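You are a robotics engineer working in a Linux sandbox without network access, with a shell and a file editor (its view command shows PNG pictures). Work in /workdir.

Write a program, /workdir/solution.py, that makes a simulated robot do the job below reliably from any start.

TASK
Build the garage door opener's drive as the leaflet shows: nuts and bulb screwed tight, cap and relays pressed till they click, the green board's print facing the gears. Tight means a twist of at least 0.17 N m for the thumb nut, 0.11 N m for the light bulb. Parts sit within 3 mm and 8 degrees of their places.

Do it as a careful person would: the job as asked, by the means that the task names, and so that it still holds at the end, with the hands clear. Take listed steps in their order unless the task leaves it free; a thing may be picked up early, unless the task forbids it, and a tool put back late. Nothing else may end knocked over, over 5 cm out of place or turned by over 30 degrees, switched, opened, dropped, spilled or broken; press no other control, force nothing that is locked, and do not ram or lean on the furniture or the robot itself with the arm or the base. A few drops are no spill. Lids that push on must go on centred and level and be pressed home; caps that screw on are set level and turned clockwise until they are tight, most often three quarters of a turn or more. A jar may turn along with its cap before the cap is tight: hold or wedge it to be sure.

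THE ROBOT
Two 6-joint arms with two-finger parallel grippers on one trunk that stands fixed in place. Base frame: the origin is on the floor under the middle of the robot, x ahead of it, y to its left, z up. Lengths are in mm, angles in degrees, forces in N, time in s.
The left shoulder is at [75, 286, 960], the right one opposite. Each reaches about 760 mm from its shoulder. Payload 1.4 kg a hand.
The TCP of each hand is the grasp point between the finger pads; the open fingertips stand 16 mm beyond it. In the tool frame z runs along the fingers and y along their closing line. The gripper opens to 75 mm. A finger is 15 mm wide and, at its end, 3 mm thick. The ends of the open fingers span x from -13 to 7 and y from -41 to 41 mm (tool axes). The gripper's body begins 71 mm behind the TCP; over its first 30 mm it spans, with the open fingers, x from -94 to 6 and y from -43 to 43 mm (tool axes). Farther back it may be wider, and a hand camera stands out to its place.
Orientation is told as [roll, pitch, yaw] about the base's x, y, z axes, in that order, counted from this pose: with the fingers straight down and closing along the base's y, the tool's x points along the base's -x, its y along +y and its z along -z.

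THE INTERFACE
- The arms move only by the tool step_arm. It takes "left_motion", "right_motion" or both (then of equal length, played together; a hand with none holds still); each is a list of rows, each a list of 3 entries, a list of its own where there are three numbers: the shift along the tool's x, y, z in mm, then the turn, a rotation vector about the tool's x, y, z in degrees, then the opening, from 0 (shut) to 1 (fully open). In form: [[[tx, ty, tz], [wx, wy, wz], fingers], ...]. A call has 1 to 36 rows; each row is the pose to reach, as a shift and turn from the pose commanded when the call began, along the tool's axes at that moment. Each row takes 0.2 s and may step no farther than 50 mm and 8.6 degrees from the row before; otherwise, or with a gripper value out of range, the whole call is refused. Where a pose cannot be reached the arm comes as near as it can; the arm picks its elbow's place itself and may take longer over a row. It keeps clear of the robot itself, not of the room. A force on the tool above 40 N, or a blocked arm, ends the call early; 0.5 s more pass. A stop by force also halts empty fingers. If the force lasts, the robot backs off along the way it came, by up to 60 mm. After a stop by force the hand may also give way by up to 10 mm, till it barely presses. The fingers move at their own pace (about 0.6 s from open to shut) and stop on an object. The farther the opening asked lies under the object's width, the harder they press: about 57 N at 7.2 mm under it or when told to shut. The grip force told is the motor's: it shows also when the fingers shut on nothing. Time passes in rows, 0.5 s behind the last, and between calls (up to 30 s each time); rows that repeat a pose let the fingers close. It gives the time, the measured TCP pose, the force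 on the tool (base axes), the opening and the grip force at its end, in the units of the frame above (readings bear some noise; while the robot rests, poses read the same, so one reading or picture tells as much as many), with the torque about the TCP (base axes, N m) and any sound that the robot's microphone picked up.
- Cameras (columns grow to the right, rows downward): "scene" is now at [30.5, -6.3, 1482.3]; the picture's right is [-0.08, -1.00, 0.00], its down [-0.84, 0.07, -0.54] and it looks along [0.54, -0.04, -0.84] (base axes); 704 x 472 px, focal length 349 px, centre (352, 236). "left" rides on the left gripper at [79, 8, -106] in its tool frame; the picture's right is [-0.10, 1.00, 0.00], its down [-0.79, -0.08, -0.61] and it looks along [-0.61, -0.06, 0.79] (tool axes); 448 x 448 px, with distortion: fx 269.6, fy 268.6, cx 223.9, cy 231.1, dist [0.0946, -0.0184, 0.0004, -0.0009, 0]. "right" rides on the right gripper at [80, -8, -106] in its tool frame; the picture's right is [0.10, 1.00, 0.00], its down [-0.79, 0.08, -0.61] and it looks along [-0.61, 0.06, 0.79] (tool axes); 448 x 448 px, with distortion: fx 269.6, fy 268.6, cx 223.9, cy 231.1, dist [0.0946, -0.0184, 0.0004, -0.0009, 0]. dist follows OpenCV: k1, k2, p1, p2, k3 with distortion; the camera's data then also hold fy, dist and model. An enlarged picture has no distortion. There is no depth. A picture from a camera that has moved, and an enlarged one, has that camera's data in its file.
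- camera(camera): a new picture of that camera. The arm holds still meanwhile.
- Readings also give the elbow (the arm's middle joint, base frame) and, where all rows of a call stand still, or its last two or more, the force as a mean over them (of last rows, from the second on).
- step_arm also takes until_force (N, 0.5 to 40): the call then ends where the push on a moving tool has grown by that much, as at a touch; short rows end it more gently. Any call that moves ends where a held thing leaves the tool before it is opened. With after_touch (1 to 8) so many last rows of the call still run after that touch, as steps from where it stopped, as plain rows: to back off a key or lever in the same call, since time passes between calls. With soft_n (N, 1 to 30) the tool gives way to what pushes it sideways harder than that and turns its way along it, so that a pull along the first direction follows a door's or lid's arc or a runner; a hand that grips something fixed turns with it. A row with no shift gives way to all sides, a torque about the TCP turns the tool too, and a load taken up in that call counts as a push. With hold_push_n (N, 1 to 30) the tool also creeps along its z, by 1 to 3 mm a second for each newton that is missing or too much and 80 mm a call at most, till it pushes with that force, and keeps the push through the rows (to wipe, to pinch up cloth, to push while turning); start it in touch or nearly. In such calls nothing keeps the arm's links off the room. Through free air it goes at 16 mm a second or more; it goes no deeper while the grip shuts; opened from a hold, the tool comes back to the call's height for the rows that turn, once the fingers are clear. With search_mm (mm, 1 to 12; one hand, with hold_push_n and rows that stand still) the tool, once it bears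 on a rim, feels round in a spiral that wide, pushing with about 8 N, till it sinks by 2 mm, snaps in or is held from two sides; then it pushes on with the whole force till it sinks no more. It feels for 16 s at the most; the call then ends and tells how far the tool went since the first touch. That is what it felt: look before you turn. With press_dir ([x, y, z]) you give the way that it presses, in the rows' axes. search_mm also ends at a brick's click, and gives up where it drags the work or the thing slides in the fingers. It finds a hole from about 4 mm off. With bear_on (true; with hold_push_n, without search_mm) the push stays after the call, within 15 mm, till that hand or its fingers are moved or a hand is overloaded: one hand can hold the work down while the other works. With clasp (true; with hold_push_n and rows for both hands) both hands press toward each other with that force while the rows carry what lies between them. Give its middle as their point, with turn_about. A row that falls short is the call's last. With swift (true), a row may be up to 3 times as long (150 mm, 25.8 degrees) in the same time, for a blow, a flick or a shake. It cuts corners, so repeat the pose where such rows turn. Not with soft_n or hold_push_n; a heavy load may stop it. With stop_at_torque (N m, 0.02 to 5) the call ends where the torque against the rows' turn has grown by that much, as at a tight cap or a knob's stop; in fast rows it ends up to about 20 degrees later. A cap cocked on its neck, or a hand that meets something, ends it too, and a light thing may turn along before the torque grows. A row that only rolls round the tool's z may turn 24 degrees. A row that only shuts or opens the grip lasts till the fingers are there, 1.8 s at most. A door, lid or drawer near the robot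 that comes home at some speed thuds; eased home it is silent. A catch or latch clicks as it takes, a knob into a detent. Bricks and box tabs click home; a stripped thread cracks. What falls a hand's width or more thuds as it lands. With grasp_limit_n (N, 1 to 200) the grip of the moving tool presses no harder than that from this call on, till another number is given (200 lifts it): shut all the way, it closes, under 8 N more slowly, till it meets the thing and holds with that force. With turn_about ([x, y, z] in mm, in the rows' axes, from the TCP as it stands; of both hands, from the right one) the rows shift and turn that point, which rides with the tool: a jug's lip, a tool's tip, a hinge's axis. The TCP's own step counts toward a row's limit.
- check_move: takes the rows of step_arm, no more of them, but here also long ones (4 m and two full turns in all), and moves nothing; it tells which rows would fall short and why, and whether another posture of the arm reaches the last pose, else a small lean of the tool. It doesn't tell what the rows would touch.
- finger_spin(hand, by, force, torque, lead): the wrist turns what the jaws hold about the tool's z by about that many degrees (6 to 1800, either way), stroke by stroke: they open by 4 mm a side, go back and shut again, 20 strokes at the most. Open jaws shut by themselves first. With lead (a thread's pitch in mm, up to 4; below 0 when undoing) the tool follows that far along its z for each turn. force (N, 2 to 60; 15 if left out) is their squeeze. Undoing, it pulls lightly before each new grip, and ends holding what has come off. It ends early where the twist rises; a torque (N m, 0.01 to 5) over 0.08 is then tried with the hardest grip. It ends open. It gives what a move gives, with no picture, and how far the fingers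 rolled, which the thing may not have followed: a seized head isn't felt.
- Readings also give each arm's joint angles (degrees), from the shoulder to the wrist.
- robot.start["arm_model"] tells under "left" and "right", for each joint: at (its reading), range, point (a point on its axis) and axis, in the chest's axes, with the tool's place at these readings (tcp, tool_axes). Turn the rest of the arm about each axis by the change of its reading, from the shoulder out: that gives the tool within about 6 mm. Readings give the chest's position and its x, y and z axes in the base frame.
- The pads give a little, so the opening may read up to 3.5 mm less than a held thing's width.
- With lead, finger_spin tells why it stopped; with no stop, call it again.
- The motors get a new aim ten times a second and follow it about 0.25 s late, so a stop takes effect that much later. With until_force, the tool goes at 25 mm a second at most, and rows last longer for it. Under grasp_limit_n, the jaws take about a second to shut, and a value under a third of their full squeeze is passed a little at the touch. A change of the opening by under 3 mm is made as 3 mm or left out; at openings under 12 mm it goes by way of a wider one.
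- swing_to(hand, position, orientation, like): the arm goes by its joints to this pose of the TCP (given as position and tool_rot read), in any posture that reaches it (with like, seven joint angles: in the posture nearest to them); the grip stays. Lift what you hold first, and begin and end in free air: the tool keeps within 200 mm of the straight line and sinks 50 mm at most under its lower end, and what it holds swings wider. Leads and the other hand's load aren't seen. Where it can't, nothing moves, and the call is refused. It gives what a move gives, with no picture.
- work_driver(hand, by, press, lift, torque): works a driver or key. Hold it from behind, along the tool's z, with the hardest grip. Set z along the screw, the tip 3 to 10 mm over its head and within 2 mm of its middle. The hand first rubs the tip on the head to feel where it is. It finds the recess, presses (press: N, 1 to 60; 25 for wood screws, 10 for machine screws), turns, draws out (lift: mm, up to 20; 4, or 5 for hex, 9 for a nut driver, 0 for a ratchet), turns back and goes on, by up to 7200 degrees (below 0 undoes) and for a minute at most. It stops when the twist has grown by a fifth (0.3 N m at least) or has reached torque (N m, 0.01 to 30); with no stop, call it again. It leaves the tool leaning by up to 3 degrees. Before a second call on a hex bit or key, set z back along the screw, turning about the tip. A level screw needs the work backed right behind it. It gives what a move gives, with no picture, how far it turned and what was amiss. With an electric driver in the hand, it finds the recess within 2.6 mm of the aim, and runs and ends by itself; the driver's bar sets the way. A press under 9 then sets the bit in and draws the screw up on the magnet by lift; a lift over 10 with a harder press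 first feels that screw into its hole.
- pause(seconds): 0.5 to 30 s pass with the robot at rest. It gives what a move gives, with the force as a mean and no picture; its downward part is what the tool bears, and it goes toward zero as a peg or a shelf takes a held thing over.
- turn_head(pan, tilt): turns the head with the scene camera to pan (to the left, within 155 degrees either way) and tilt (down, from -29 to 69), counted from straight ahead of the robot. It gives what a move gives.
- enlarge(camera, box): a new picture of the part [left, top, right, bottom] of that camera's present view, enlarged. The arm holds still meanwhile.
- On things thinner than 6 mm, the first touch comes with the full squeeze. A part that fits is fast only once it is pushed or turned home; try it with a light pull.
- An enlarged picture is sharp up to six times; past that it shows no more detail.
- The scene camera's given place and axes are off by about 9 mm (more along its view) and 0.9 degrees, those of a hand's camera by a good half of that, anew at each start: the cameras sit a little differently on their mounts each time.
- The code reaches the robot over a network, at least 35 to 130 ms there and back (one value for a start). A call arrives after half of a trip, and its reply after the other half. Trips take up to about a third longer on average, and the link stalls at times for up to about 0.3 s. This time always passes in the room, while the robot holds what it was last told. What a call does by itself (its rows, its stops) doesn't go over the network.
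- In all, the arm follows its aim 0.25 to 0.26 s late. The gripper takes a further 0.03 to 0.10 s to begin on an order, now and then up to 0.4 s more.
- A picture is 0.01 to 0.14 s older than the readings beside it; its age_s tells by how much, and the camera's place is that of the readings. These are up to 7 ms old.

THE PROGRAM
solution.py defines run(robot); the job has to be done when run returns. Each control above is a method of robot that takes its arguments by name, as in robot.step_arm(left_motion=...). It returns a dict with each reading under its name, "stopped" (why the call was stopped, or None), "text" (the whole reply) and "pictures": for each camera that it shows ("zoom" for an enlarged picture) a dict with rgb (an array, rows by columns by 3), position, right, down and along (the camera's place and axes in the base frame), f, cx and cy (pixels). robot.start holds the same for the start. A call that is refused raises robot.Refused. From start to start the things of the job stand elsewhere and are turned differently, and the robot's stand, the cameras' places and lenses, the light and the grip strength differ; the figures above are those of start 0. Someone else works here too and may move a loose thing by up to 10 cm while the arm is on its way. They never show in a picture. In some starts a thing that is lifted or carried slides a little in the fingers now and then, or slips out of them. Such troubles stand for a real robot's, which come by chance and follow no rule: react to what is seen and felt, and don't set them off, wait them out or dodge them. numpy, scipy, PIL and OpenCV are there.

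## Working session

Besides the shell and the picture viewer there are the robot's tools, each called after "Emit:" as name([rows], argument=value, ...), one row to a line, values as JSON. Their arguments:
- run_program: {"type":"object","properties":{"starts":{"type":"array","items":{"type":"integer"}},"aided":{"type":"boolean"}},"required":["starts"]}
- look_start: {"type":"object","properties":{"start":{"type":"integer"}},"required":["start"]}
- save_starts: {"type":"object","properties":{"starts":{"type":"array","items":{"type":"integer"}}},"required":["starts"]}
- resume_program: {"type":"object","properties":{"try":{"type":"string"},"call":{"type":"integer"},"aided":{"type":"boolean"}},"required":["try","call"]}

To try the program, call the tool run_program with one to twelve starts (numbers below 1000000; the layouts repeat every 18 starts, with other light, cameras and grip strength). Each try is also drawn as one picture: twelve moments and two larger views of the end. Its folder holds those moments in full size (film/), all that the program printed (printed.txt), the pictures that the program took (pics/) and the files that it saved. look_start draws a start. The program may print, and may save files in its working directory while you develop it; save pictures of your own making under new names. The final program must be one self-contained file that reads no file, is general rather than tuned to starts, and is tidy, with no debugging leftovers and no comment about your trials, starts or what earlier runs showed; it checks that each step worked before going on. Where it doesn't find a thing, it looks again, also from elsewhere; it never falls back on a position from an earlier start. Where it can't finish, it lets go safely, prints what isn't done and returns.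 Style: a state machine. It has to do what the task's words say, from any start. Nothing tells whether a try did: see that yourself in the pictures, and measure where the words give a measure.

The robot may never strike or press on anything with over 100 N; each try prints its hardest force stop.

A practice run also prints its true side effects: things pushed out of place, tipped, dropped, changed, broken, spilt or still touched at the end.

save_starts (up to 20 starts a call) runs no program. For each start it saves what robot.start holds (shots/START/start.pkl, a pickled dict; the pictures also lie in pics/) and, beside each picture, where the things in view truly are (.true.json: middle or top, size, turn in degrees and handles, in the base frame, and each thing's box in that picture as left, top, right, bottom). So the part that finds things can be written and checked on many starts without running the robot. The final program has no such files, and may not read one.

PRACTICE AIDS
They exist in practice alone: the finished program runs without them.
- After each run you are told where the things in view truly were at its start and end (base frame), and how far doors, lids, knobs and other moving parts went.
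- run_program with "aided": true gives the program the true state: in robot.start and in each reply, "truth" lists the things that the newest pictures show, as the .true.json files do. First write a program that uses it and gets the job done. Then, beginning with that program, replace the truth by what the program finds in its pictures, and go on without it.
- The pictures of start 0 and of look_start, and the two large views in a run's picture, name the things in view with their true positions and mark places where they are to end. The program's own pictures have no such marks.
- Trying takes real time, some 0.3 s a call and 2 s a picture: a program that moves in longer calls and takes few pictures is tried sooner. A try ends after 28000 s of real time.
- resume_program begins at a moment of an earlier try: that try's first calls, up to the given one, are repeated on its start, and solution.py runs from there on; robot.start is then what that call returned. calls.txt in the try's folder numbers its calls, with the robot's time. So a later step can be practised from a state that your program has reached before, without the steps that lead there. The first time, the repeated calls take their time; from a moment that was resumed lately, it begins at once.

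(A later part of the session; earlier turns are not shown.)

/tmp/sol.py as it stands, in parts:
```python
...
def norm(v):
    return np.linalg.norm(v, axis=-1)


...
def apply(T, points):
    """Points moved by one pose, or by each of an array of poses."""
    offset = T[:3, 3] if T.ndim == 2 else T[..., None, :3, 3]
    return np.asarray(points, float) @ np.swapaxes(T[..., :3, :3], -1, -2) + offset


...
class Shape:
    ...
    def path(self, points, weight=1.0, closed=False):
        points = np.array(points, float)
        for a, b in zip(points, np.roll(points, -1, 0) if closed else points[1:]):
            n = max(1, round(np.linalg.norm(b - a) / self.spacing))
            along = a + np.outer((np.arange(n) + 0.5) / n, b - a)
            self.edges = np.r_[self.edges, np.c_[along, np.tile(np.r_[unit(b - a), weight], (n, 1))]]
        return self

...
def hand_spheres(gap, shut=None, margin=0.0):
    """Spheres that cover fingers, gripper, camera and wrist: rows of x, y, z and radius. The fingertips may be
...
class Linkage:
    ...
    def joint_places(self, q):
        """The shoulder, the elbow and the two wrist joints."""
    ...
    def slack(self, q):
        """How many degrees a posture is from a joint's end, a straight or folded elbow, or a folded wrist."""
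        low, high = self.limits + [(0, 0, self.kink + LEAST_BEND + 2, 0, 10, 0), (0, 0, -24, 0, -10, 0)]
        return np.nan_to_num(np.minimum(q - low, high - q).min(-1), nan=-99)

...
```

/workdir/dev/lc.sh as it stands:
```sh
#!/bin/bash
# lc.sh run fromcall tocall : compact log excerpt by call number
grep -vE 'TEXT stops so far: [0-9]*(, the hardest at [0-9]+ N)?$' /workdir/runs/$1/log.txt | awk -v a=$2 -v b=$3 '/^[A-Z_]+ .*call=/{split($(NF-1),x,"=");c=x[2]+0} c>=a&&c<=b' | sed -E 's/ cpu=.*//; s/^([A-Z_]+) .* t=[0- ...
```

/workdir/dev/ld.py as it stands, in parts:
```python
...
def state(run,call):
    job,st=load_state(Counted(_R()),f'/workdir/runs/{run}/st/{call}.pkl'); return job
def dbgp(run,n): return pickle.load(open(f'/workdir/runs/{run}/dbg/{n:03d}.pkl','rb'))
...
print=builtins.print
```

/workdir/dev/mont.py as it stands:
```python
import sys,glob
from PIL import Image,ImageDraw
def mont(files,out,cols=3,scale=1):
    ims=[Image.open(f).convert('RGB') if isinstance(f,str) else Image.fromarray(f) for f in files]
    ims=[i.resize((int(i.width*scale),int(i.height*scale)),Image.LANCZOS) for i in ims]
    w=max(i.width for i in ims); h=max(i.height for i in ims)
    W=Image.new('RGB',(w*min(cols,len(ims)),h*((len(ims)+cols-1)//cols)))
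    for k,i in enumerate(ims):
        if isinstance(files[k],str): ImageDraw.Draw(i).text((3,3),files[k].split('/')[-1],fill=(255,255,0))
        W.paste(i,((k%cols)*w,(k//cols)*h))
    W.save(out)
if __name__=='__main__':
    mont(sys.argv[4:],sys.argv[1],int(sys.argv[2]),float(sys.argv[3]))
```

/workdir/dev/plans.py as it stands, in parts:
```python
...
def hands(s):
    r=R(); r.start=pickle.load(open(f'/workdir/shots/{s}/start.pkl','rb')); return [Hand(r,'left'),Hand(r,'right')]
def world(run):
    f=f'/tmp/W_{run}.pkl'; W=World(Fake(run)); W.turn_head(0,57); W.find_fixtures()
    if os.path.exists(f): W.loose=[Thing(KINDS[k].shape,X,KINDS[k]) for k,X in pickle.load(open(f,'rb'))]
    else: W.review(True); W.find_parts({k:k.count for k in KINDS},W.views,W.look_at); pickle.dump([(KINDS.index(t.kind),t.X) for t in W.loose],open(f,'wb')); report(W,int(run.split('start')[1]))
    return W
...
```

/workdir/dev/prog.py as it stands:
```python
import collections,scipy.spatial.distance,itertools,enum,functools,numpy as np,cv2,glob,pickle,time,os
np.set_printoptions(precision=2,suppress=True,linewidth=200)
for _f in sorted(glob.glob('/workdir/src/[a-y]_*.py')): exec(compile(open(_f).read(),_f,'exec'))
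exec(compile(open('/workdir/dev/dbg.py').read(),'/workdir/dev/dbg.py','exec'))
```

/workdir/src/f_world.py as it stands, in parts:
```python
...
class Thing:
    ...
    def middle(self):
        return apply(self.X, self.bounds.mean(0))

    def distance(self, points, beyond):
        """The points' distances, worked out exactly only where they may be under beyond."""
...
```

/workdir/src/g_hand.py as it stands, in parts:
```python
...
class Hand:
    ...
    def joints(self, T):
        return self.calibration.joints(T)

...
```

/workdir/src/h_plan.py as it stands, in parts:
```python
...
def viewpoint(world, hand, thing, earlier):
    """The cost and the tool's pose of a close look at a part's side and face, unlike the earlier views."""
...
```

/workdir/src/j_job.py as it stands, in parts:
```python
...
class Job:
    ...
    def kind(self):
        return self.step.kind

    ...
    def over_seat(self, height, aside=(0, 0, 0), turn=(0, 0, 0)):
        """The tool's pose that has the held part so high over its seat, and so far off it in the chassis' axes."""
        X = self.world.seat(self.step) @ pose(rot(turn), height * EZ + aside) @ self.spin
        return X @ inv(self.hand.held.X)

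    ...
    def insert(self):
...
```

```bash
cd /workdir; dev/lc.sh 017_start23 335 372 | cut -c1-900; dev/lc.sh 017_start23 596 610 | cut -c1-600;  dev/lc.sh 017_start31 325 385 | cut -c1-900; dev/lc.sh 017_start29 138 156 | cut -c1-900
```

```text
RELEASE@338 
VERIFY@340 | #84 bearings l 0.73 469 [-0.28 -0.37 -0.41] | #85 sight l 0.90 159 [0.50 -0.08 0.53] turn 0.20 | verify 0.90 [-0.12 0.03 0.81] [0.14 0.81 0.20] 
NEXT@343 
LOCATE@343 | chassis 0.77 759.20 [-0.01 -0.02 -0.00 0.00 -0.00 0.01] | HIDDEN [array([ 507., -439.,  767.]), array([ 405., -345.,  760.])] 
SEARCH@347 | found thumb nut [0.5 0.6 0.6 0.7 0.6 0.6 0.2 0.8 1.2 0.0] [307.5 -34.7 767.3] | #86 search [0.20 0.37] [0.20 0.33] [array([313., -35., 764.])] 
STUDY@359 | #87 sight r 0.59 141 [-11.6 7.7 -1.6] turn 52.10 | lag r [8.1 4.6 -11.2 11.1 19.3 22.2] | !! first thumb nut: it found no way there; nothing moved 
RECOVER@366 
LOCATE@366 | lag r [-55.9 48.7 -63.9 18.9 -19.8 -14.6] | !! first thumb nut: the right arm has fallen short 
RECOVER@368 
LOCATE@368 | chassis 0.77 759.20 [-0.01 -0.01 -0.00 0.00 -0.00 0.01] | found thumb nut [0.5 0.5 0.5 0.4 0.5 0.6 1.2 0.0] [506.4 -438.9 760.1] 

NEXT@597 
LOCATE@597 | chassis 0.77 750.20 [0.24 0.28 -0.00 0.00 -0.00 -0.08] 
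STUDY@601 | lag r [12.4 -1.3 -2.3 6.4 5.1 7.4] | !! second thumb nut: the right arm has fallen short 
RECOVER@604 
LOCATE@604 | chassis 0.77 750.20 [0.25 0.29 -0.00 0.00 -0.00 -0.07] 
STUDY@608 | lag r [12.3 -1.3 -2.7 7.4 4.8 6.8] | !! second thumb nut: the right arm has fallen short 

RELEASE@336 
VERIFY@339 | #86 bearings r 0.72 251 [-1.3 2.2 -1.6] | #87 sight r 0.81 107 [0.5 1.3 0.1] turn 0.40 | verify 0.81 [-0.72 -0.36 0.81] [0.76 0.81 0.37] 
NEXT@342 
LOCATE@342 | chassis 0.76 746.50 [-0.02 0.02 0.00 0.00 -0.00 0.01] | HIDDEN [array([ 451., -328.,  740.]), array([392., -91., 738.])] 
SEARCH@346 | found thumb nut [0.30 0.32 0.17 0.60 0.49 0.66 0.59 0.00] [859.4 249.5 731.7] | #88 search [0.18 0.33] [0.14 0.30] [array([863., 250., 738.])] 
STUDY@356 | !! first thumb nut: no hand gets near the part 
RECOVER@356 
LOCATE@356 | chassis 0.76 746.50 [-0.02 0.02 0.00 0.00 -0.00 0.01] | found thumb nut [1.1 0.0] [451.8 -321.1 739.7] 
STUDY@361 | #89 sight r 0.65 127 [5.1 -0.4 2.5] turn 0.90 
APPROACH@364 | #90 sight r 0.59 142 [-3.7 -3.6 -5.1] turn 0.90 | pick right 7.77 lean 45 width 25 39 seat 3.47 tilt 89.62 [451.8 -328.6 739.5] | #91 sight r 0.61 142 [0.0 -1.0 5.0] turn 0.20 
GRASP@370 | lag r [0.2 -2.2 -0.5 4.4 -0.1 -1.1] | !! first thumb nut: the right arm has fallen short 
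RECOVER@373 
LOCATE@374 | chassis 0.76 745.50 [-0.02 0.02 0.00 0.00 -0.00 0.01] 
STUDY@378 | #92 sight r 0.51 169 [-1.4 0.2 -1.9] turn 64.60 | #93 sight r 0.69 156 [5.5 -0.7 -3.9] turn 65.70 | #94 sight r 0.63 124 [-1.4 0.5 3.5] turn 0.80 

INSPECT@138 | #31 sight l 0.60 136 [-0.02 -0.73 -0.21] turn 0.20 | seat cost 1.39 0.00 held [-1.4 0.1 30.0] [-0.00 0.00 -1.00] 
CARRY@139 | #32 bearings l 0.70 1048 [0.29 -0.03 -0.00] | #33 sight l 0.64 135 [0.05 -0.00 0.12] turn 0.30 
INSERT@142 | lag l [0.1 -0.1 -0.5 0.0 0.2 3.7] | !! limit gear: the left arm has fallen short 
RECOVER@144 | lag l [0.2 0.4 1.0 -1.5 0.2 3.7] 
INSPECT@146 | #34 sight l 0.65 135 [0.02 -0.01 0.04] turn 0.00 | seat cost 1.83 0.00 held [-1.3 0.2 29.8] [-0.00 -0.00 -1.00] 
CARRY@147 | #35 bearings l 0.70 1073 [1.2 0.9 0.8] | #36 sight l 0.64 136 [-0.02 0.03 -0.01] turn 0.30 
INSERT@150 | lag l [0.6 0.7 -3.2 2.0 0.1 8.8] | !! limit gear: the left arm has fallen short 
RECOVER@152 | lag l [0.3 1.5 -1.1 -0.7 -0.0 8.6] | !! limit gear: the left arm has fallen short 
RECOVER@154 
SET_DOWN@154 | !! limit gear: the part has been put down to be taken anew 
```

```bash
cd /workdir/dev; export OMP_NUM_THREADS=1; cat > /tmp/b.py <<'E'
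import sys; sys.path.insert(0,'/workdir/dev')
from ld import *
for n in (32,35): print(dbgp('017_start29',n)['q'])
for c in (139,147):
    job=state('017_start29',c); h=job.hand; print(h.linkage.limits); 
    for ht in (46,29,0): print(ht,h.joints(job.over_seat(ht)),h.linkage.slack(h.joints(job.over_seat(ht))))
job=state('017_start23',597); print([(t.kind.name,t.middle.round()) for t in job.world.loose if t.kind is NUT])
for t in job.world.loose:
    if t.kind is NUT:
        h=job.hands[1]; c,T=viewpoint(job.world,h,t,[]); q=h.joints(T); print(c,T[:3,3],q,h.linkage.joint_places(q))
print(job.hands[0].reply['text'][:900])
import pickle; st=pickle.load(open('/workdir/shots/0/start.pkl','rb')); print(st['arm_model']['left']['range'])
E
python /tmp/b.py; grep -a "TEXT" ../runs/017_start29/log.txt | sort | uniq -c | sort -rn | head -8 | cut -c1-330;  cat ../runs/017_start*/log.txt | grep -a "TEXT" | grep -av "heard\|held thing" | sed -E 's/[0-9.]+/N/g' | sort | uniq -c | sort -rn | head | cut -c1-330
```

```text
[ 37.62  53.86  53.13  69.25  87.64 -99.55]
[  37.5    52.47   54.65   69.05   88.03 -105.1 ]
[[-148.  -88.    2.  -88.    2. -118.]
 [ 173.  118.  175.   88.  178.  118.]]
46 [ 37.62  54.    52.6   69.72  87.86 -99.53] 17.838350165424686
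29 [ 37.65  54.51  55.54  66.27  87.86 -99.5 ] 18.50208946502437
0 [ 37.7   56.    59.42  60.9   87.86 -99.45] 18.5512184790565
[[-148.  -88.    2.  -88.    2. -118.]
 [ 173.  118.  175.   88.  178.  118.]]
46 [  37.64   53.24   54.08   69.39   88.16 -104.73] 13.270737188739275
29 [  37.67   53.8    56.93   65.98   88.16 -104.7 ] 13.29776583253313
0 [  37.71   55.37   60.7    60.64   88.16 -104.66] 13.341195157149613
[('thumb nut', array([302., -27., 762.]))]
0.5720684880753001 [285.22 -27.95 830.78] [-66.17  15.52 135.83  -1.16  46.62 -47.55] [[  68.08 -281.79  960.  ]
 [  96.63 -217.16 1214.42]
 [ 165.34  -61.56 1028.19]
 [ 180.21  -27.89  963.95]]
clock: 508.9
left_position: [188.2, 504.1, 953.7]
left_tool_rot: [-0.8, 2.4, 41.2]
left_contact_force: [2.1, 2.3, 0.3]
left_torque: [-0.03, -0.03, 0.0]
left_finger_gap: 74.9
left_gripper_force: 0.0
left_joint angles: [-55.4, 5.2, 0.0, 105.7, 71.7, 89.8, -14.2]
left_elbow: [85.1, 335.9, 1223.1]
right_position: [184.1, -504.2, 952.8]
right_tool_rot: [-1.2, 0.2, -36.4]
right_contact_force: [-0.7, -1.0, 0.6]
right_torque: [-0.03, 0.0, 0.04]
right_finger_gap: 54.7
right_gripper_force: 0.2
right_joint angles: [-54.6, 2.0, 0.0, 108.8, 69.0, 91.2, -18.2]
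right_elbow: [77.0, -324.0, 1223.9]
left joints allow a turn about the tool's z of: [110.0, -140.0]
chest position: [-0.0, -0.1, 960.0]
chest axes: [[1.0, 0.0, 0.0], [0.0, 1.0, 0.0], [0.0, 0.0, 1.0]]
head pan, tilt: [0.1, 57.1]
[[-148.0, 173.0], [-88.0, 118.0], [0.0, 0.0], [2.0, 175.0], [-88.0, 88.0], [2.0, 178.0], [-118.0, 118.0]]
      3    TEXT heard: snap
      2    TEXT stopped in row 7 (left hand): the held thing left the tool; the commanded pose is now the measured one
      1    TEXT stopped in row 6 (left hand): the held thing left the tool; the commanded pose is now the measured one
      1    TEXT stopped in row 4 (left hand): the held thing left the tool; the commanded pose is now the measured one
```

```bash
cd /workdir/dev; export OMP_NUM_THREADS=1; for r in ../runs/017_start* ../runs/014_start*; do awk -v r=${r##*/} '/^[A-Z_]+ .*call=/{c=$1"@"substr($(NF-1),6)} /lag/{l=$0;gsub(/[\[\]]/,"");m=0;for(i=3;i<=8;i++)if($i>m||-$i>m)m=($i>0?$i:-$i); if(m>3)print r,c,l}' $r/log.txt; done | head -50; cat > /tmp/b.py <<'E'
import glob,pickle,numpy as np
np.set_printoptions(precision=0,suppress=True,linewidth=200)
for f in sorted(glob.glob('/workdir/runs/017_start*/dbg/*.pkl')):
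    d=pickle.load(open(f,'rb'))
    if 'q' in d and abs(d['q'][5])>97: print(f[19:-4],d['q'],end='; ')
E
python /tmp/b.py | cut -c1-2500; sed -n '/^ *139 /,/^ *156 /p' ../runs/017_start29/calls.txt | tr '\n' ';'
```

```text
017_start23 STUDY@359    lag r [8.1 4.6 -11.2 11.1 19.3 22.2]
017_start23 LOCATE@366    lag r [-55.9 48.7 -63.9 18.9 -19.8 -14.6]
017_start23 STUDY@601    lag r [12.4 -1.3 -2.3 6.4 5.1 7.4]
017_start23 STUDY@608    lag r [12.3 -1.3 -2.7 7.4 4.8 6.8]
017_start23 STUDY@615    lag r [12.3 -1.4 -2.6 7.1 5.0 7.1]
017_start23 STUDY@622    lag r [12.2 -1.3 -2.7 7.3 4.9 6.7]
017_start23 STUDY@629    lag r [12.3 -1.5 -2.6 7.2 4.9 7.0]
017_start29 INSERT@142    lag l [0.1 -0.1 -0.5 0.0 0.2 3.7]
017_start29 RECOVER@144    lag l [0.2 0.4 1.0 -1.5 0.2 3.7]
017_start29 INSERT@150    lag l [0.6 0.7 -3.2 2.0 0.1 8.8]
017_start29 RECOVER@152    lag l [0.3 1.5 -1.1 -0.7 -0.0 8.6]
017_start31 GRASP@370    lag r [0.2 -2.2 -0.5 4.4 -0.1 -1.1]
014_start19 GRASP@1152    lag l [0.6 3.7 1.9 -0.8 -0.3 2.3]
014_start33 STUDY@594    lag l [-26.1 -8.3 -1.8 -13.5 -41.6 -73.0]
tart22/dbg/071 [15. 46. 61. 73. 90. 97.]; tart22/dbg/073 [16. 46. 69. 65. 90. 97.]; tart23/dbg/180 [ -6.  35.  97.  48.  89. -99.]; tart23/dbg/182 [  -7.   37.   98.   45.   89. -100.]; tart23/dbg/183 [ -6.  35.  97.  48.  89. -99.]; tart25/dbg/048 [-38.  58.  61.  61.  69. 103.]; tart25/dbg/050 [-38.  60.  62.  58.  69. 103.]; tart25/dbg/052 [-38.  61.  61.  60.  68. 103.]; tart25/dbg/054 [-38.  60.  62.  58.  68. 103.]; tart25/dbg/056 [-38.  60.  62.  58.  68. 103.]; tart25/dbg/058 [-38.  60.  62.  59.  69. 103.]; tart25/dbg/060 [-38.  60.  63.  58.  69. 103.]; tart25/dbg/062 [-38.  61.  61.  59.  69. 103.]; tart25/dbg/076 [-38.  58.  63.  58.  69. 103.]; tart25/dbg/078 [-38.  60.  63.  57.  68. 102.]; tart25/dbg/080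 [-38.  59.  64.  56.  68. 103.]; tart25/dbg/082 [-38.  59.  65.  55.  67. 102.]; tart25/dbg/084 [-38.  60.  64.  56.  65. 102.]; tart25/dbg/086 [-38.  59.  64.  56.  67. 102.]; tart25/dbg/088 [-38.  59.  65.  55.  68. 102.]; tart25/dbg/090 [-38.  60.  63.  57.  67. 102.]; tart26/dbg/105 [  53.   57.   60.   54.  137. -106.]; tart26/dbg/107 [  53.   59.   60.   51.  137. -106.]; tart26/dbg/109 [  53.   58.   59.   52.  138. -105.]; tart26/dbg/110 [  53.   58.   62.   50.  136. -106.]; tart29/dbg/032 [  38.   54.   53.   69.   88. -100.]; tart29/dbg/035 [  38.   52.   55.   69.   88. -105.]; tart32/dbg/013 [19. 59. 54. 68. 90. 98.]; tart32/dbg/015 [18. 60. 56. 65. 90. 97.]; tart32/dbg/016 [18. 60. 53. 68. 90. 98.]; tart32/dbg/204 [ -14.   50.   94.   23.  134. -108.]; tart32/dbg/207 [ -13.   51.   92.   25.  138. -107.]; tart32/dbg/209 [ -12.   55.   90.   25.  138. -106.]; tart32/dbg/210 [ -12.   53.   89.   29.  139. -106.]; tart35/dbg/013 [ 22.  55.  61.  64.  90. 102.]; tart35/dbg/015 [ 21.  56.  64.  61.  90. 102.]; tart35/dbg/016 [ 21.  56.  61.  65.  90. 102.]; tart35/dbg/070 [18. 50. 57. 72. 80. 99.]; tart35/dbg/072 [18. 50. 64. 65. 80. 99.]; tart35/dbg/073 [18. 49. 62. 67. 80. 99.]; 
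139 201.3 s enlarge;140 205.5 s step_arm;141 205.6 s enlarge;142 205.7 s enlarge;143 209.2 s step_arm;144 209.9 s swing_to;145 211.1 s step_arm;146 211.8 s swing_to;147 211.9 s enlarge;148 214.0 s step_arm;149 214.1 s enlarge;150 214.2 s enlarge;151 216.9 s step_arm;152 217.6 s swing_to;153 218.6 s step_arm;154 219.3 s swing_to;155 223.6 s step_arm;156 226.5 s step_arm;
```

```bash
cd /workdir; dev/lc.sh 017_start25 45 235 | sed -E 's/#[0-9]+ sight [lr] 0.[6-9][0-9] [0-9]+ \[[^]]*\] turn [0-9.]+/s/g' | cut -c1-1300
```

```text
NEXT@53 
LOCATE@53 | chassis 0.80 1074.60 [0.00 -0.00 -0.00 -0.00 -0.00 0.00] 
STUDY@56 | s 
APPROACH@59 | s | pick right 11.37 lean 20 width 26 40 seat 11.16 tilt 0.11 [427.6 62.6 749.0] | s 
GRASP@66 | reached [0.01 0.38 0.08] | closed 24.80 26 [0.23 0.31 0.34] | TEXT stopped in row 6 (right hand): the held thing left the tool | !! lower bushing: the right arm was stopped: stopped in row 6 (right hand): the held thing left the tool 
RECOVER@71 
LOCATE@71 | chassis 0.81 1074.60 [0.00 0.00 -0.00 -0.00 0.00 0.00] | found bushing [1.3 0.0] [428.0 63.7 739.9] 
STUDY@77 | s 
APPROACH@80 | s | pick left 12.90 lean 30 width 26 40 seat 12.43 tilt 0.34 [428.0 63.7 749.0] | s 
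GRASP@86 | reached [1.5 -1.0 3.8] | closed 24.80 26 [1.3 0.1 3.0] 
INSPECT@92 | s | seat cost 67.86 0.00 held [7.1 0.1 21.4] [-0.50 0.00 -0.86] 
HANDOVER@93 | s | #17 sight r 0.54 106 [-2.8 0.6 -1.9] turn 0.80 | s | reached [-0.02 -0.39 -0.08] | closed 25.00 26 [-0.27 -0.44 0.06] 
INSPECT@107 | s | seat cost 1010.91 0.00 held [-16.0 -0.1 3.3] [0.94 -0.00 0.35] 
HANDOVER@108 | s | s | s | reached [0.90 -0.12 0.84] | closed 24.20 26 [0.73 -0.30 0.82] 
INSPECT@122 | s | seat cost 54.37 4.00 held [11.9 0.3 20.6] [-0.78 -0.01 -0.62] 
HANDOVER@123 | s | s | s | reached [-0.76 -0.69 0.25] | closed 17.80 19 [-1.2 -0.5 0.2] 
INSPECT@138 | s | seat cost 1016.02 0.00 held [1.5 -0.2 6.8] [-0.64 -0.00 0.77] 
HANDOVER@139 | s | s | s | reached [0.2 -2.4 0.7] | closed 24.80 26 [0.4 -0.8 1.2] 
INSPECT@154 | s | seat cost 38.10 4.00 held [8.0 0.1 23.9] [-0.50 -0.00 -0.87] 
HANDOVER@155 | s | #33 sight r 0.53 118 [-2.9 -0.3 -1.7] turn 0.60 | s | reached [0.20 -0.66 -0.35] | closed 25.00 26 [-0.74 -0.43 0.38] 
INSPECT@169 | s | seat cost 1010.92 0.00 held [-15.3 -0.1 3.1] [0.94 -0.00 0.35] 
SET_DOWN@170 | !! lower bushing: the part has been put down to be taken anew 
RECOVER@175 
LOCATE@175 | gone bushing 0.81 | chassis 0.81 1074.60 [0.00 -0.00 -0.00 -0.00 0.00 -0.00] | found bushing [1.2 0.0] [516.4 -379.4 748.3] 
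STUDY@180 | s 
APPROACH@183 | s | pick right 16.20 lean 35 width 26 40 seat 13.62 tilt 0.20 [424.7 175.2 748.5] | lag r [0.1 -0.7 1.3 -0.9 0.4 0.0] | s 
GRASP@190 | reached [5.9 -1.0 4.2] | closed 24.20 26 [5.3 -0.7 3.9] 
INSPECT@195 | s | seat cost 1000.97 0.00 held [3.7 -0.2 20.6] [-0.57 0.00 -0.82] 
HANDOVER@196 | s | s | s | reached [-1.6 1.3 1.9] | closed 17.40 19 [-1.9 0.5 2.2] 
INSPECT@211 | s | seat cost 1009.23 0.00 held [-1.3 0.1 6.9] [0.98 0.00 0.18] 
HANDOVER@212 | s | s | s | reached [0.66 -0.97 0.45] | closed 24.20 26 [-0.24 0.32 0.63] 
INSPECT@227 | s | seat cost 12.07 4.00 held [-7.1 -0.3 25.4] [0.35 0.01 -0.94] 
CARRY@228 | #48 bearings r 0.68 998 [1.7 0.2 2.0] | s 
INSERT@231 | #50 bearings r 0.68 940 [-0.02 -0.30 -0.33] | aligned [-0.5 0.2 19.7] | lag r [0.0 -1.1 0.0 0.5 -0.7 0.2] | lowered 0 [-0.3 2.3 18.8] | lowered 1 [6.6 -0.2 13.0] | s | lag r [0.1 0.2 -0.7 1.4 -0.3 0.1] | #52 bearings r 0.69 946 [0.02 -0.07 0.12] | aligned [1.4 0.3 18.2] [-1.2 -0.4 0.0] | s | #54 bearings r 0.69 938 [-0.10 0.05 -0.15] | aligned [0.6 1.1 19.5] [1.3 -0.7 0.0] | lowered 0 [3.7 1.4 12.6] | lowered 1 [6.8 1.6 12.3] | lag r [0.1 0.4 0.7 -1.1 -0.0 0.1] | s | #56 bearings r 0.70 923 [-0.49 0.84 0.52] | aligned [-0.2 1.8 19.8] [-0.6 1.6 0.0] | lag r [0.1 -1.1 0.1 0.8 -0.7 0.1] | lowered 0 [0.5 4.3 19.1] | lowered 1 [6.7 2.2 13.3] | s | #58 bearings r 0.69 914 [0.8 -1.2 -0.3] | aligned [0.2 0.8 18.9] [-0.7 -1.9 0.0] | s | #60 bearings r 0.70 918 [-0.43 1.00 -0.05] | aligned [2.4 1.8 17.8] [2.0 1.0 0.0] | lowered 0 [2.7 1.0 12.5] | lowered 1 [6.8 2.3 12.4] | s | #62 bearings r 0.70 918 [0.2 -1.1 0.2] | aligned [2.1 0.7 17.3] [-2.4 0.8 0.0] | s | !! lower bushing: the part does not go in 
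```

```bash
cd /workdir/dev; export OMP_NUM_THREADS=1; cat > /tmp/b.py <<'E'
import sys; sys.path.insert(0,'/workdir/dev')
from ld import *
job=state('017_start25',228); h=job.hand; W=job.world; print('sag',h.sag,'short',job.short)
sp=hand_spheres(25)
for ht in (19.7,13,8,4):
    T=job.over_seat(ht); p=apply(T,sp[:,:3]); d=W.chassis.distance(p,99)-sp[:,3]; k=np.argsort(d)[:3]
    print(ht,h.joints(T),[(round(d[i],1),sp[i,:3].round(),apply(inv(W.chassis.X),p[i]).round()) for i in k])
print((inv(W.chassis.X)@T)[:3,:3])
for n in (48,50,52,54,56): print(dbgp('017_start25',n)['q'])
E
python /tmp/b.py; python mont.py /tmp/m.png 3 1 ../runs/017_start25/dbg/0{50,51,52}.jpg; dev/lc.sh 2>/dev/null; ./lc.sh 017_start25 283 356 | grep "INSPECT\|INSERT" | sed -E 's/#[0-9]+ sight [lr] 0.[6-9][0-9] [0-9]+ \[[^]]*\] turn [0-9.]+/s/g; s/#[0-9]+ bearings [^|]*/b/g' | cut -c1-900
```

```text
sag [-0.01  0.06 -0.27 -0.05 -0.12  0.05] short 4.0
19.7 [-37.93  59.72  61.91  58.3   68.73 103.09] [(np.float64(0.6), array([-32.,  19., -20.]), array([-37., -48.,  66.])), (np.float64(6.4), array([-41.,  22., -33.]), array([-38., -61.,  75.])), (np.float64(6.9), array([ -1., -25., -48.]), array([-75., -18., 102.]))]
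13 [-37.95  60.34  62.29  57.3   68.73 103.07] [(np.float64(0.3), array([-32.,  19., -20.]), array([-37., -48.,  59.])), (np.float64(1.9), array([-41.,  22., -33.]), array([-38., -61.,  68.])), (np.float64(6.0), array([ -1., -25., -48.]), array([-75., -18.,  96.]))]
8 [-37.97  60.82  62.55  56.57  68.73 103.05] [(np.float64(0.3), array([-32.,  19., -20.]), array([-37., -48.,  54.])), (np.float64(0.9), array([-41.,  22., -33.]), array([-38., -61.,  63.])), (np.float64(5.2), array([ -5., -14.,  14.]), array([-59.,  -3.,  31.]))]
4 [-37.98  61.22  62.73  55.99  68.73 103.04] [(np.float64(0.3), array([-32.,  19., -20.]), array([-37., -48.,  50.])), (np.float64(0.9), array([-41.,  22., -33.]), array([-38., -61.,  59.])), (np.float64(1.2), array([ -5., -14.,  14.]), array([-59.,  -3.,  27.]))]
[[ 0.24  0.97  0.1 ]
 [ 0.9  -0.26  0.34]
 [ 0.35  0.01 -0.94]]
[-38.01  58.49  60.66  60.83  69.04 103.01]
[-38.1   60.01  61.82  58.47  68.57 102.87]
[-38.16  60.85  60.54  59.95  68.13 102.59]
[-38.21  59.95  61.87  58.34  68.1  102.68]
[-38.06  60.01  62.24  57.77  67.81 102.84]
INSPECT@317 | s | seat cost 73.68 0.00 held [-9.0 -0.5 22.8] [0.35 0.02 -0.94] 
INSPECT@334 | s | seat cost 1017.01 0.00 held [-10.6 -0.0 -4.0] [0.64 0.01 0.77] 
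INSPECT@350 | s | seat cost 31.70 4.00 held [-10.9 -0.0 25.6] [0.36 -0.01 -0.93] 
INSERT@354 | b| aligned [1.1 -1.0 16.8] | lag r [0.0 -0.7 0.0 1.2 -0.6 -0.2] | lowered 0 [3.5 0.5 12.7] | lowered 1 [6.0 1.1 13.2] | s | b| aligned [-1.4 0.5 18.0] [-1.2 -0.4 0.0] | lag r [-0.0 -1.0 -0.2 1.1 -0.6 0.1] | lowered 0 [-1.1 1.0 17.6] | lowered 1 [6.3 -0.0 12.9] | s | b| aligned [0.8 -0.6 19.2] [1.3 -0.7 0.0] | lowered 0 [2.6 0.1 13.0] | lowered 1 [5.7 0.8 12.5] | s | b| aligned [-0.0 1.4 19.3] [-0.6 1.6 0.0] | lag r [0.0 -0.7 -0.7 1.5 -0.6 0.2] | lowered 0 [-0.1 3.6 18.3] | lowered 1 [5.6 2.1 13.1] | s | b| aligned [0.3 -2.7 15.9] [-0.7 -1.9 0.0] | lag r [-0.2 -0.7 -0.1 1.2 -0.8 -0.1] | lowered 0 [1.5 -2.1 12.2] | lowered 1 [4.7 -1.2 12.1] | lowered 2 [4.7 -1.1 12.1] | lowered 3 [3.5 -1.6 11.9] | s | b| aligned [1.2 -0.1 17.7] [2.0 1.0 0.0] | lowered 0 [2.2 2.3 12.5] | lowered 1 [5.1 1.6 12.0] | s | b| aligned [2.6 1.5 15.6] [-2.4 0.8 0.0] | s | !! lower bushing: the part doe
```

View /tmp/m.png

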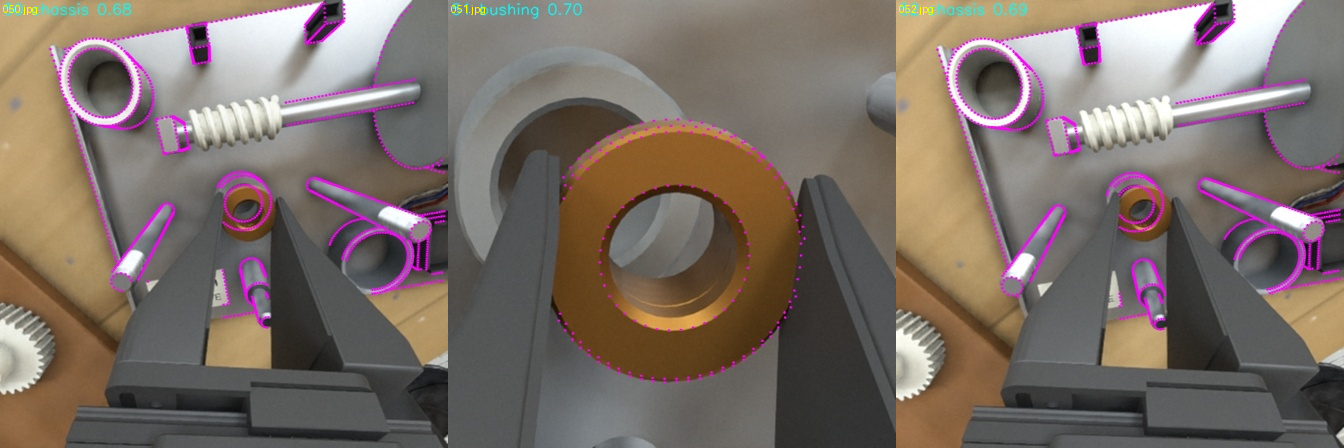

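```bash
cd /workdir/runs; python - <<'E'
import glob,re,numpy as np
np.set_printoptions(precision=1,suppress=True,linewidth=200)
for r in sorted(glob.glob('017_start*')):
    A=[];st=None
    for l in open(r+'/log.txt'):
        if l[0]!=' ': st=l.split()[0]
        m=re.match(r' +reached \[(.*)\]',l)
        if m: A.append([float(x) for x in m[1].split()])
    A=np.array(A); n=np.linalg.norm(A,axis=1); print(r,len(A),'mean',A.mean(0),'sd',A.std(0),'big',A[n>3].tolist())
E
cd ..; dev/lc.sh 017_start34 368 440 | cut -c1-420; 
```

```text
017_start21 20 mean [ 0.8  0.3 -0.1] sd [1.4 1.1 1.6] big [[2.8, -0.5, 2.4], [2.0, 2.6, 2.0], [2.9, 0.9, -3.5], [4.8, 0.6, -5.0]]
017_start22 19 mean [0.5 0.  0.4] sd [2.1 0.7 1.8] big [[1.4, -1.2, 2.4], [3.6, -1.0, 4.2], [7.3, 1.3, -5.4]]
017_start23 19 mean [ 1.  -0.2 -0.1] sd [2.2 0.9 2.6] big [[2.5, 0.2, 2.4], [3.5, 0.7, 0.8], [6.3, 0.9, -6.6], [5.9, 1.5, -7.2], [3.3, 0.6, 2.6]]
017_start25 20 mean [ 0.9 -0.1  1.4] sd [1.6 1.2 1.3] big [[1.5, -1.0, 3.8], [5.9, -1.0, 4.2], [2.7, -1.7, 1.1], [2.2, -0.6, 2.1], [1.2, 3.4, 3.4], [3.3, -0.4, 2.0]]
017_start26 25 mean [0.7 0.  0. ] sd [1.9 0.7 1.9] big [[7.0, -0.5, -8.0], [2.3, -1.2, 2.5], [4.9, 1.0, 3.0], [3.0, -1.0, -1.5]]
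017_start29 20 mean [0.2 0.  0.2] sd [0.5 0.6 0.8] big []
017_start31 25 mean [ 0.3 -0.2  0.2] sd [1.1 0.7 1.2] big [[2.2, 1.4, 3.2], [1.1, -1.1, -3.7]]
017_start32 25 mean [0.3 0.2 0.5] sd [1.1 0.9 1.1] big [[3.1, -0.4, 2.8], [2.1, -2.1, 2.5], [0.8, 3.3, 3.7]]
017_start34 23 mean [ 0.3 -0.1  0.4] sd [1.  0.8 0.9] big [[2.1, 0.2, 2.6], [2.7, 0.1, 1.5]]
017_start35 26 mean [ 0.2 -0.1  0.4] sd [1.1 0.9 1.1] big [[3.9, -1.3, 3.1]]

VERIFY@368 | #92 bearings r 0.71 346 [-0.71 -0.61 -0.01] | #93 sight r 0.89 255 [0.11 0.55 -0.66] turn 0.60 | verify 0.89 [-0.04 -0.17 -0.56] [0.17 -0.56 0.58] 
NEXT@371 
LOCATE@371 | lag r [-0.2 -0.6 0.6 -1.2 0.3 -0.4] | chassis 0.80 764.70 [0.02 -0.04 -0.00 0.00 -0.00 0.00] | HIDDEN [array([536., 403., 741.])] 
SEARCH@375 | found bushing [1.1 0.0] [534.7 406.0 734.3] | #94 search [0.16 0.32] [0.17 0.30] [array([535., 404., 743.])] 
STUDY@379 | #95 sight l 0.80 218 [0.2 0.4 -1.3] turn 11.00 
APPROACH@382 | #96 sight l 0.35 208 [-0.80 0.59 0.21] turn 0.20 | !! upper bushing: the part is no longer where it was 
RECOVER@385 
LOCATE@385 | chassis 0.80 764.70 [0.02 -0.05 -0.00 0.00 -0.00 0.00] 
STUDY@389 | #97 sight l 0.81 207 [0.2 -2.3 -0.8] turn 0.20 
APPROACH@392 | #98 sight l 0.70 208 [-0.6 2.1 0.4] turn 0.40 | pick left 13.07 lean 30 width 26 40 seat 12.59 tilt 0.45 [534.9 404.8 741.1] | #99 sight l 0.08 220 [-4.0 -4.8 7.1] turn 3.80 | !! upper bushing: the part is no longer where it was 
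RECOVER@398 
LOCATE@399 | chassis 0.80 764.70 [0.02 -0.05 -0.00 0.00 -0.00 0.00] 
STUDY@403 | #100 sight l 0.81 207 [0.2 -1.6 -0.2] turn 0.30 
APPROACH@406 | #101 sight l 0.74 208 [-0.5 1.7 0.1] turn 0.20 | pick left 13.06 lean 30 width 26 40 seat 12.59 tilt 0.44 [534.7 404.8 741.0] | #102 sight l 0.13 216 [6.8 3.6 3.2] turn 1.70 | !! upper bushing: the part is no longer where it was 
RECOVER@412 
LOCATE@413 | chassis 0.80 764.70 [0.02 -0.05 -0.00 0.00 -0.00 0.00] 
STUDY@417 | #103 sight l 0.81 206 [0.4 -2.2 -0.1] turn 0.30 
APPROACH@420 | #104 sight l 0.75 208 [-0.5 2.1 0.2] turn 0.30 | pick left 13.04 lean 30 width 26 40 seat 12.59 tilt 0.44 [534.6 404.7 741.0] | #105 sight l 0.12 212 [-5.9 -1.9 -0.0] turn 3.60 | !! upper bushing: the part is no longer where it was 
RECOVER@426 
LOCATE@427 | chassis 0.80 764.70 [0.02 -0.05 -0.00 0.00 -0.00 0.00] 
STUDY@431 | #106 sight l 0.81 207 [0.5 -2.2 -0.1] turn 0.20 
APPROACH@434 | #107 sight l 0.76 208 [-0.4 1.7 -0.2] turn 0.20 | pick left 13.04 lean 30 width 26 40 seat 12.59 tilt 0.48 [534.7 404.5 740.9] | #108 sight l 0.11 220 [-3.5 -4.4 2.3] turn 2.00 | !! upper bushing: the part is no longer where it was 
FINISH@440 | !! not done: upper bushing, first thumb nut, second thumb nut, sprocket, cap, board, capacitor, first relay, second relay, bulb 
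```

```bash
cd /workdir; wc -l src/*.py; cat dev/opts.py; cat dev/stub.py
```

```text
   138 src/a_geometry.py
   157 src/b_shape.py
   243 src/c_vision.py
   362 src/d_things.py
   122 src/e_arm.py
   331 src/f_world.py
   246 src/g_hand.py
   317 src/h_plan.py
   605 src/j_job.py
  2521 total
def OPTS(s):
    loc=Job.locate; done=set(); pick={STEPS[(s*3+k*7)%17] for k in range(2)}
    def locate(self):
        r=loc(self)
        if self.step in pick and self.step not in done and r is State.STUDY:
            done.add(self.step); debug('HIDDEN',[t.middle.round() for t in self.candidates()])
            self.world.loose=[t for t in self.world.loose if t.kind is not self.kind]; self.part=None
            return State.SEARCH
        return r
    Job.locate=locate
    return dict(only=None,limit=12000,troubles=4)
import sys,os,glob
sys.path.insert(0,'/workdir/dev')
from prog import *
def run(robot):
    s=int(os.getcwd().split('start')[-1].split('_')[0]); resume=None; only=None
    if robot.start['clock']>1:
        for d in sorted(glob.glob(f'/workdir/runs/*_start{s}')):
            if not os.path.exists(d+'/calls.txt'): continue
            for l in open(d+'/calls.txt'):
                w=l.split()
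                if len(w)>2 and w[0].isdigit() and abs(float(w[1])-robot.start['clock'])<.06 and os.path.exists(f'{d}/st/{w[0]}.pkl') and not resume: resume=f'{d}/st/{w[0]}.pkl'
        print('resume',resume); assert resume
    exec(open('/workdir/dev/opts.py').read(),globals())
    dev_run(robot,resume=resume,**OPTS(s))
```

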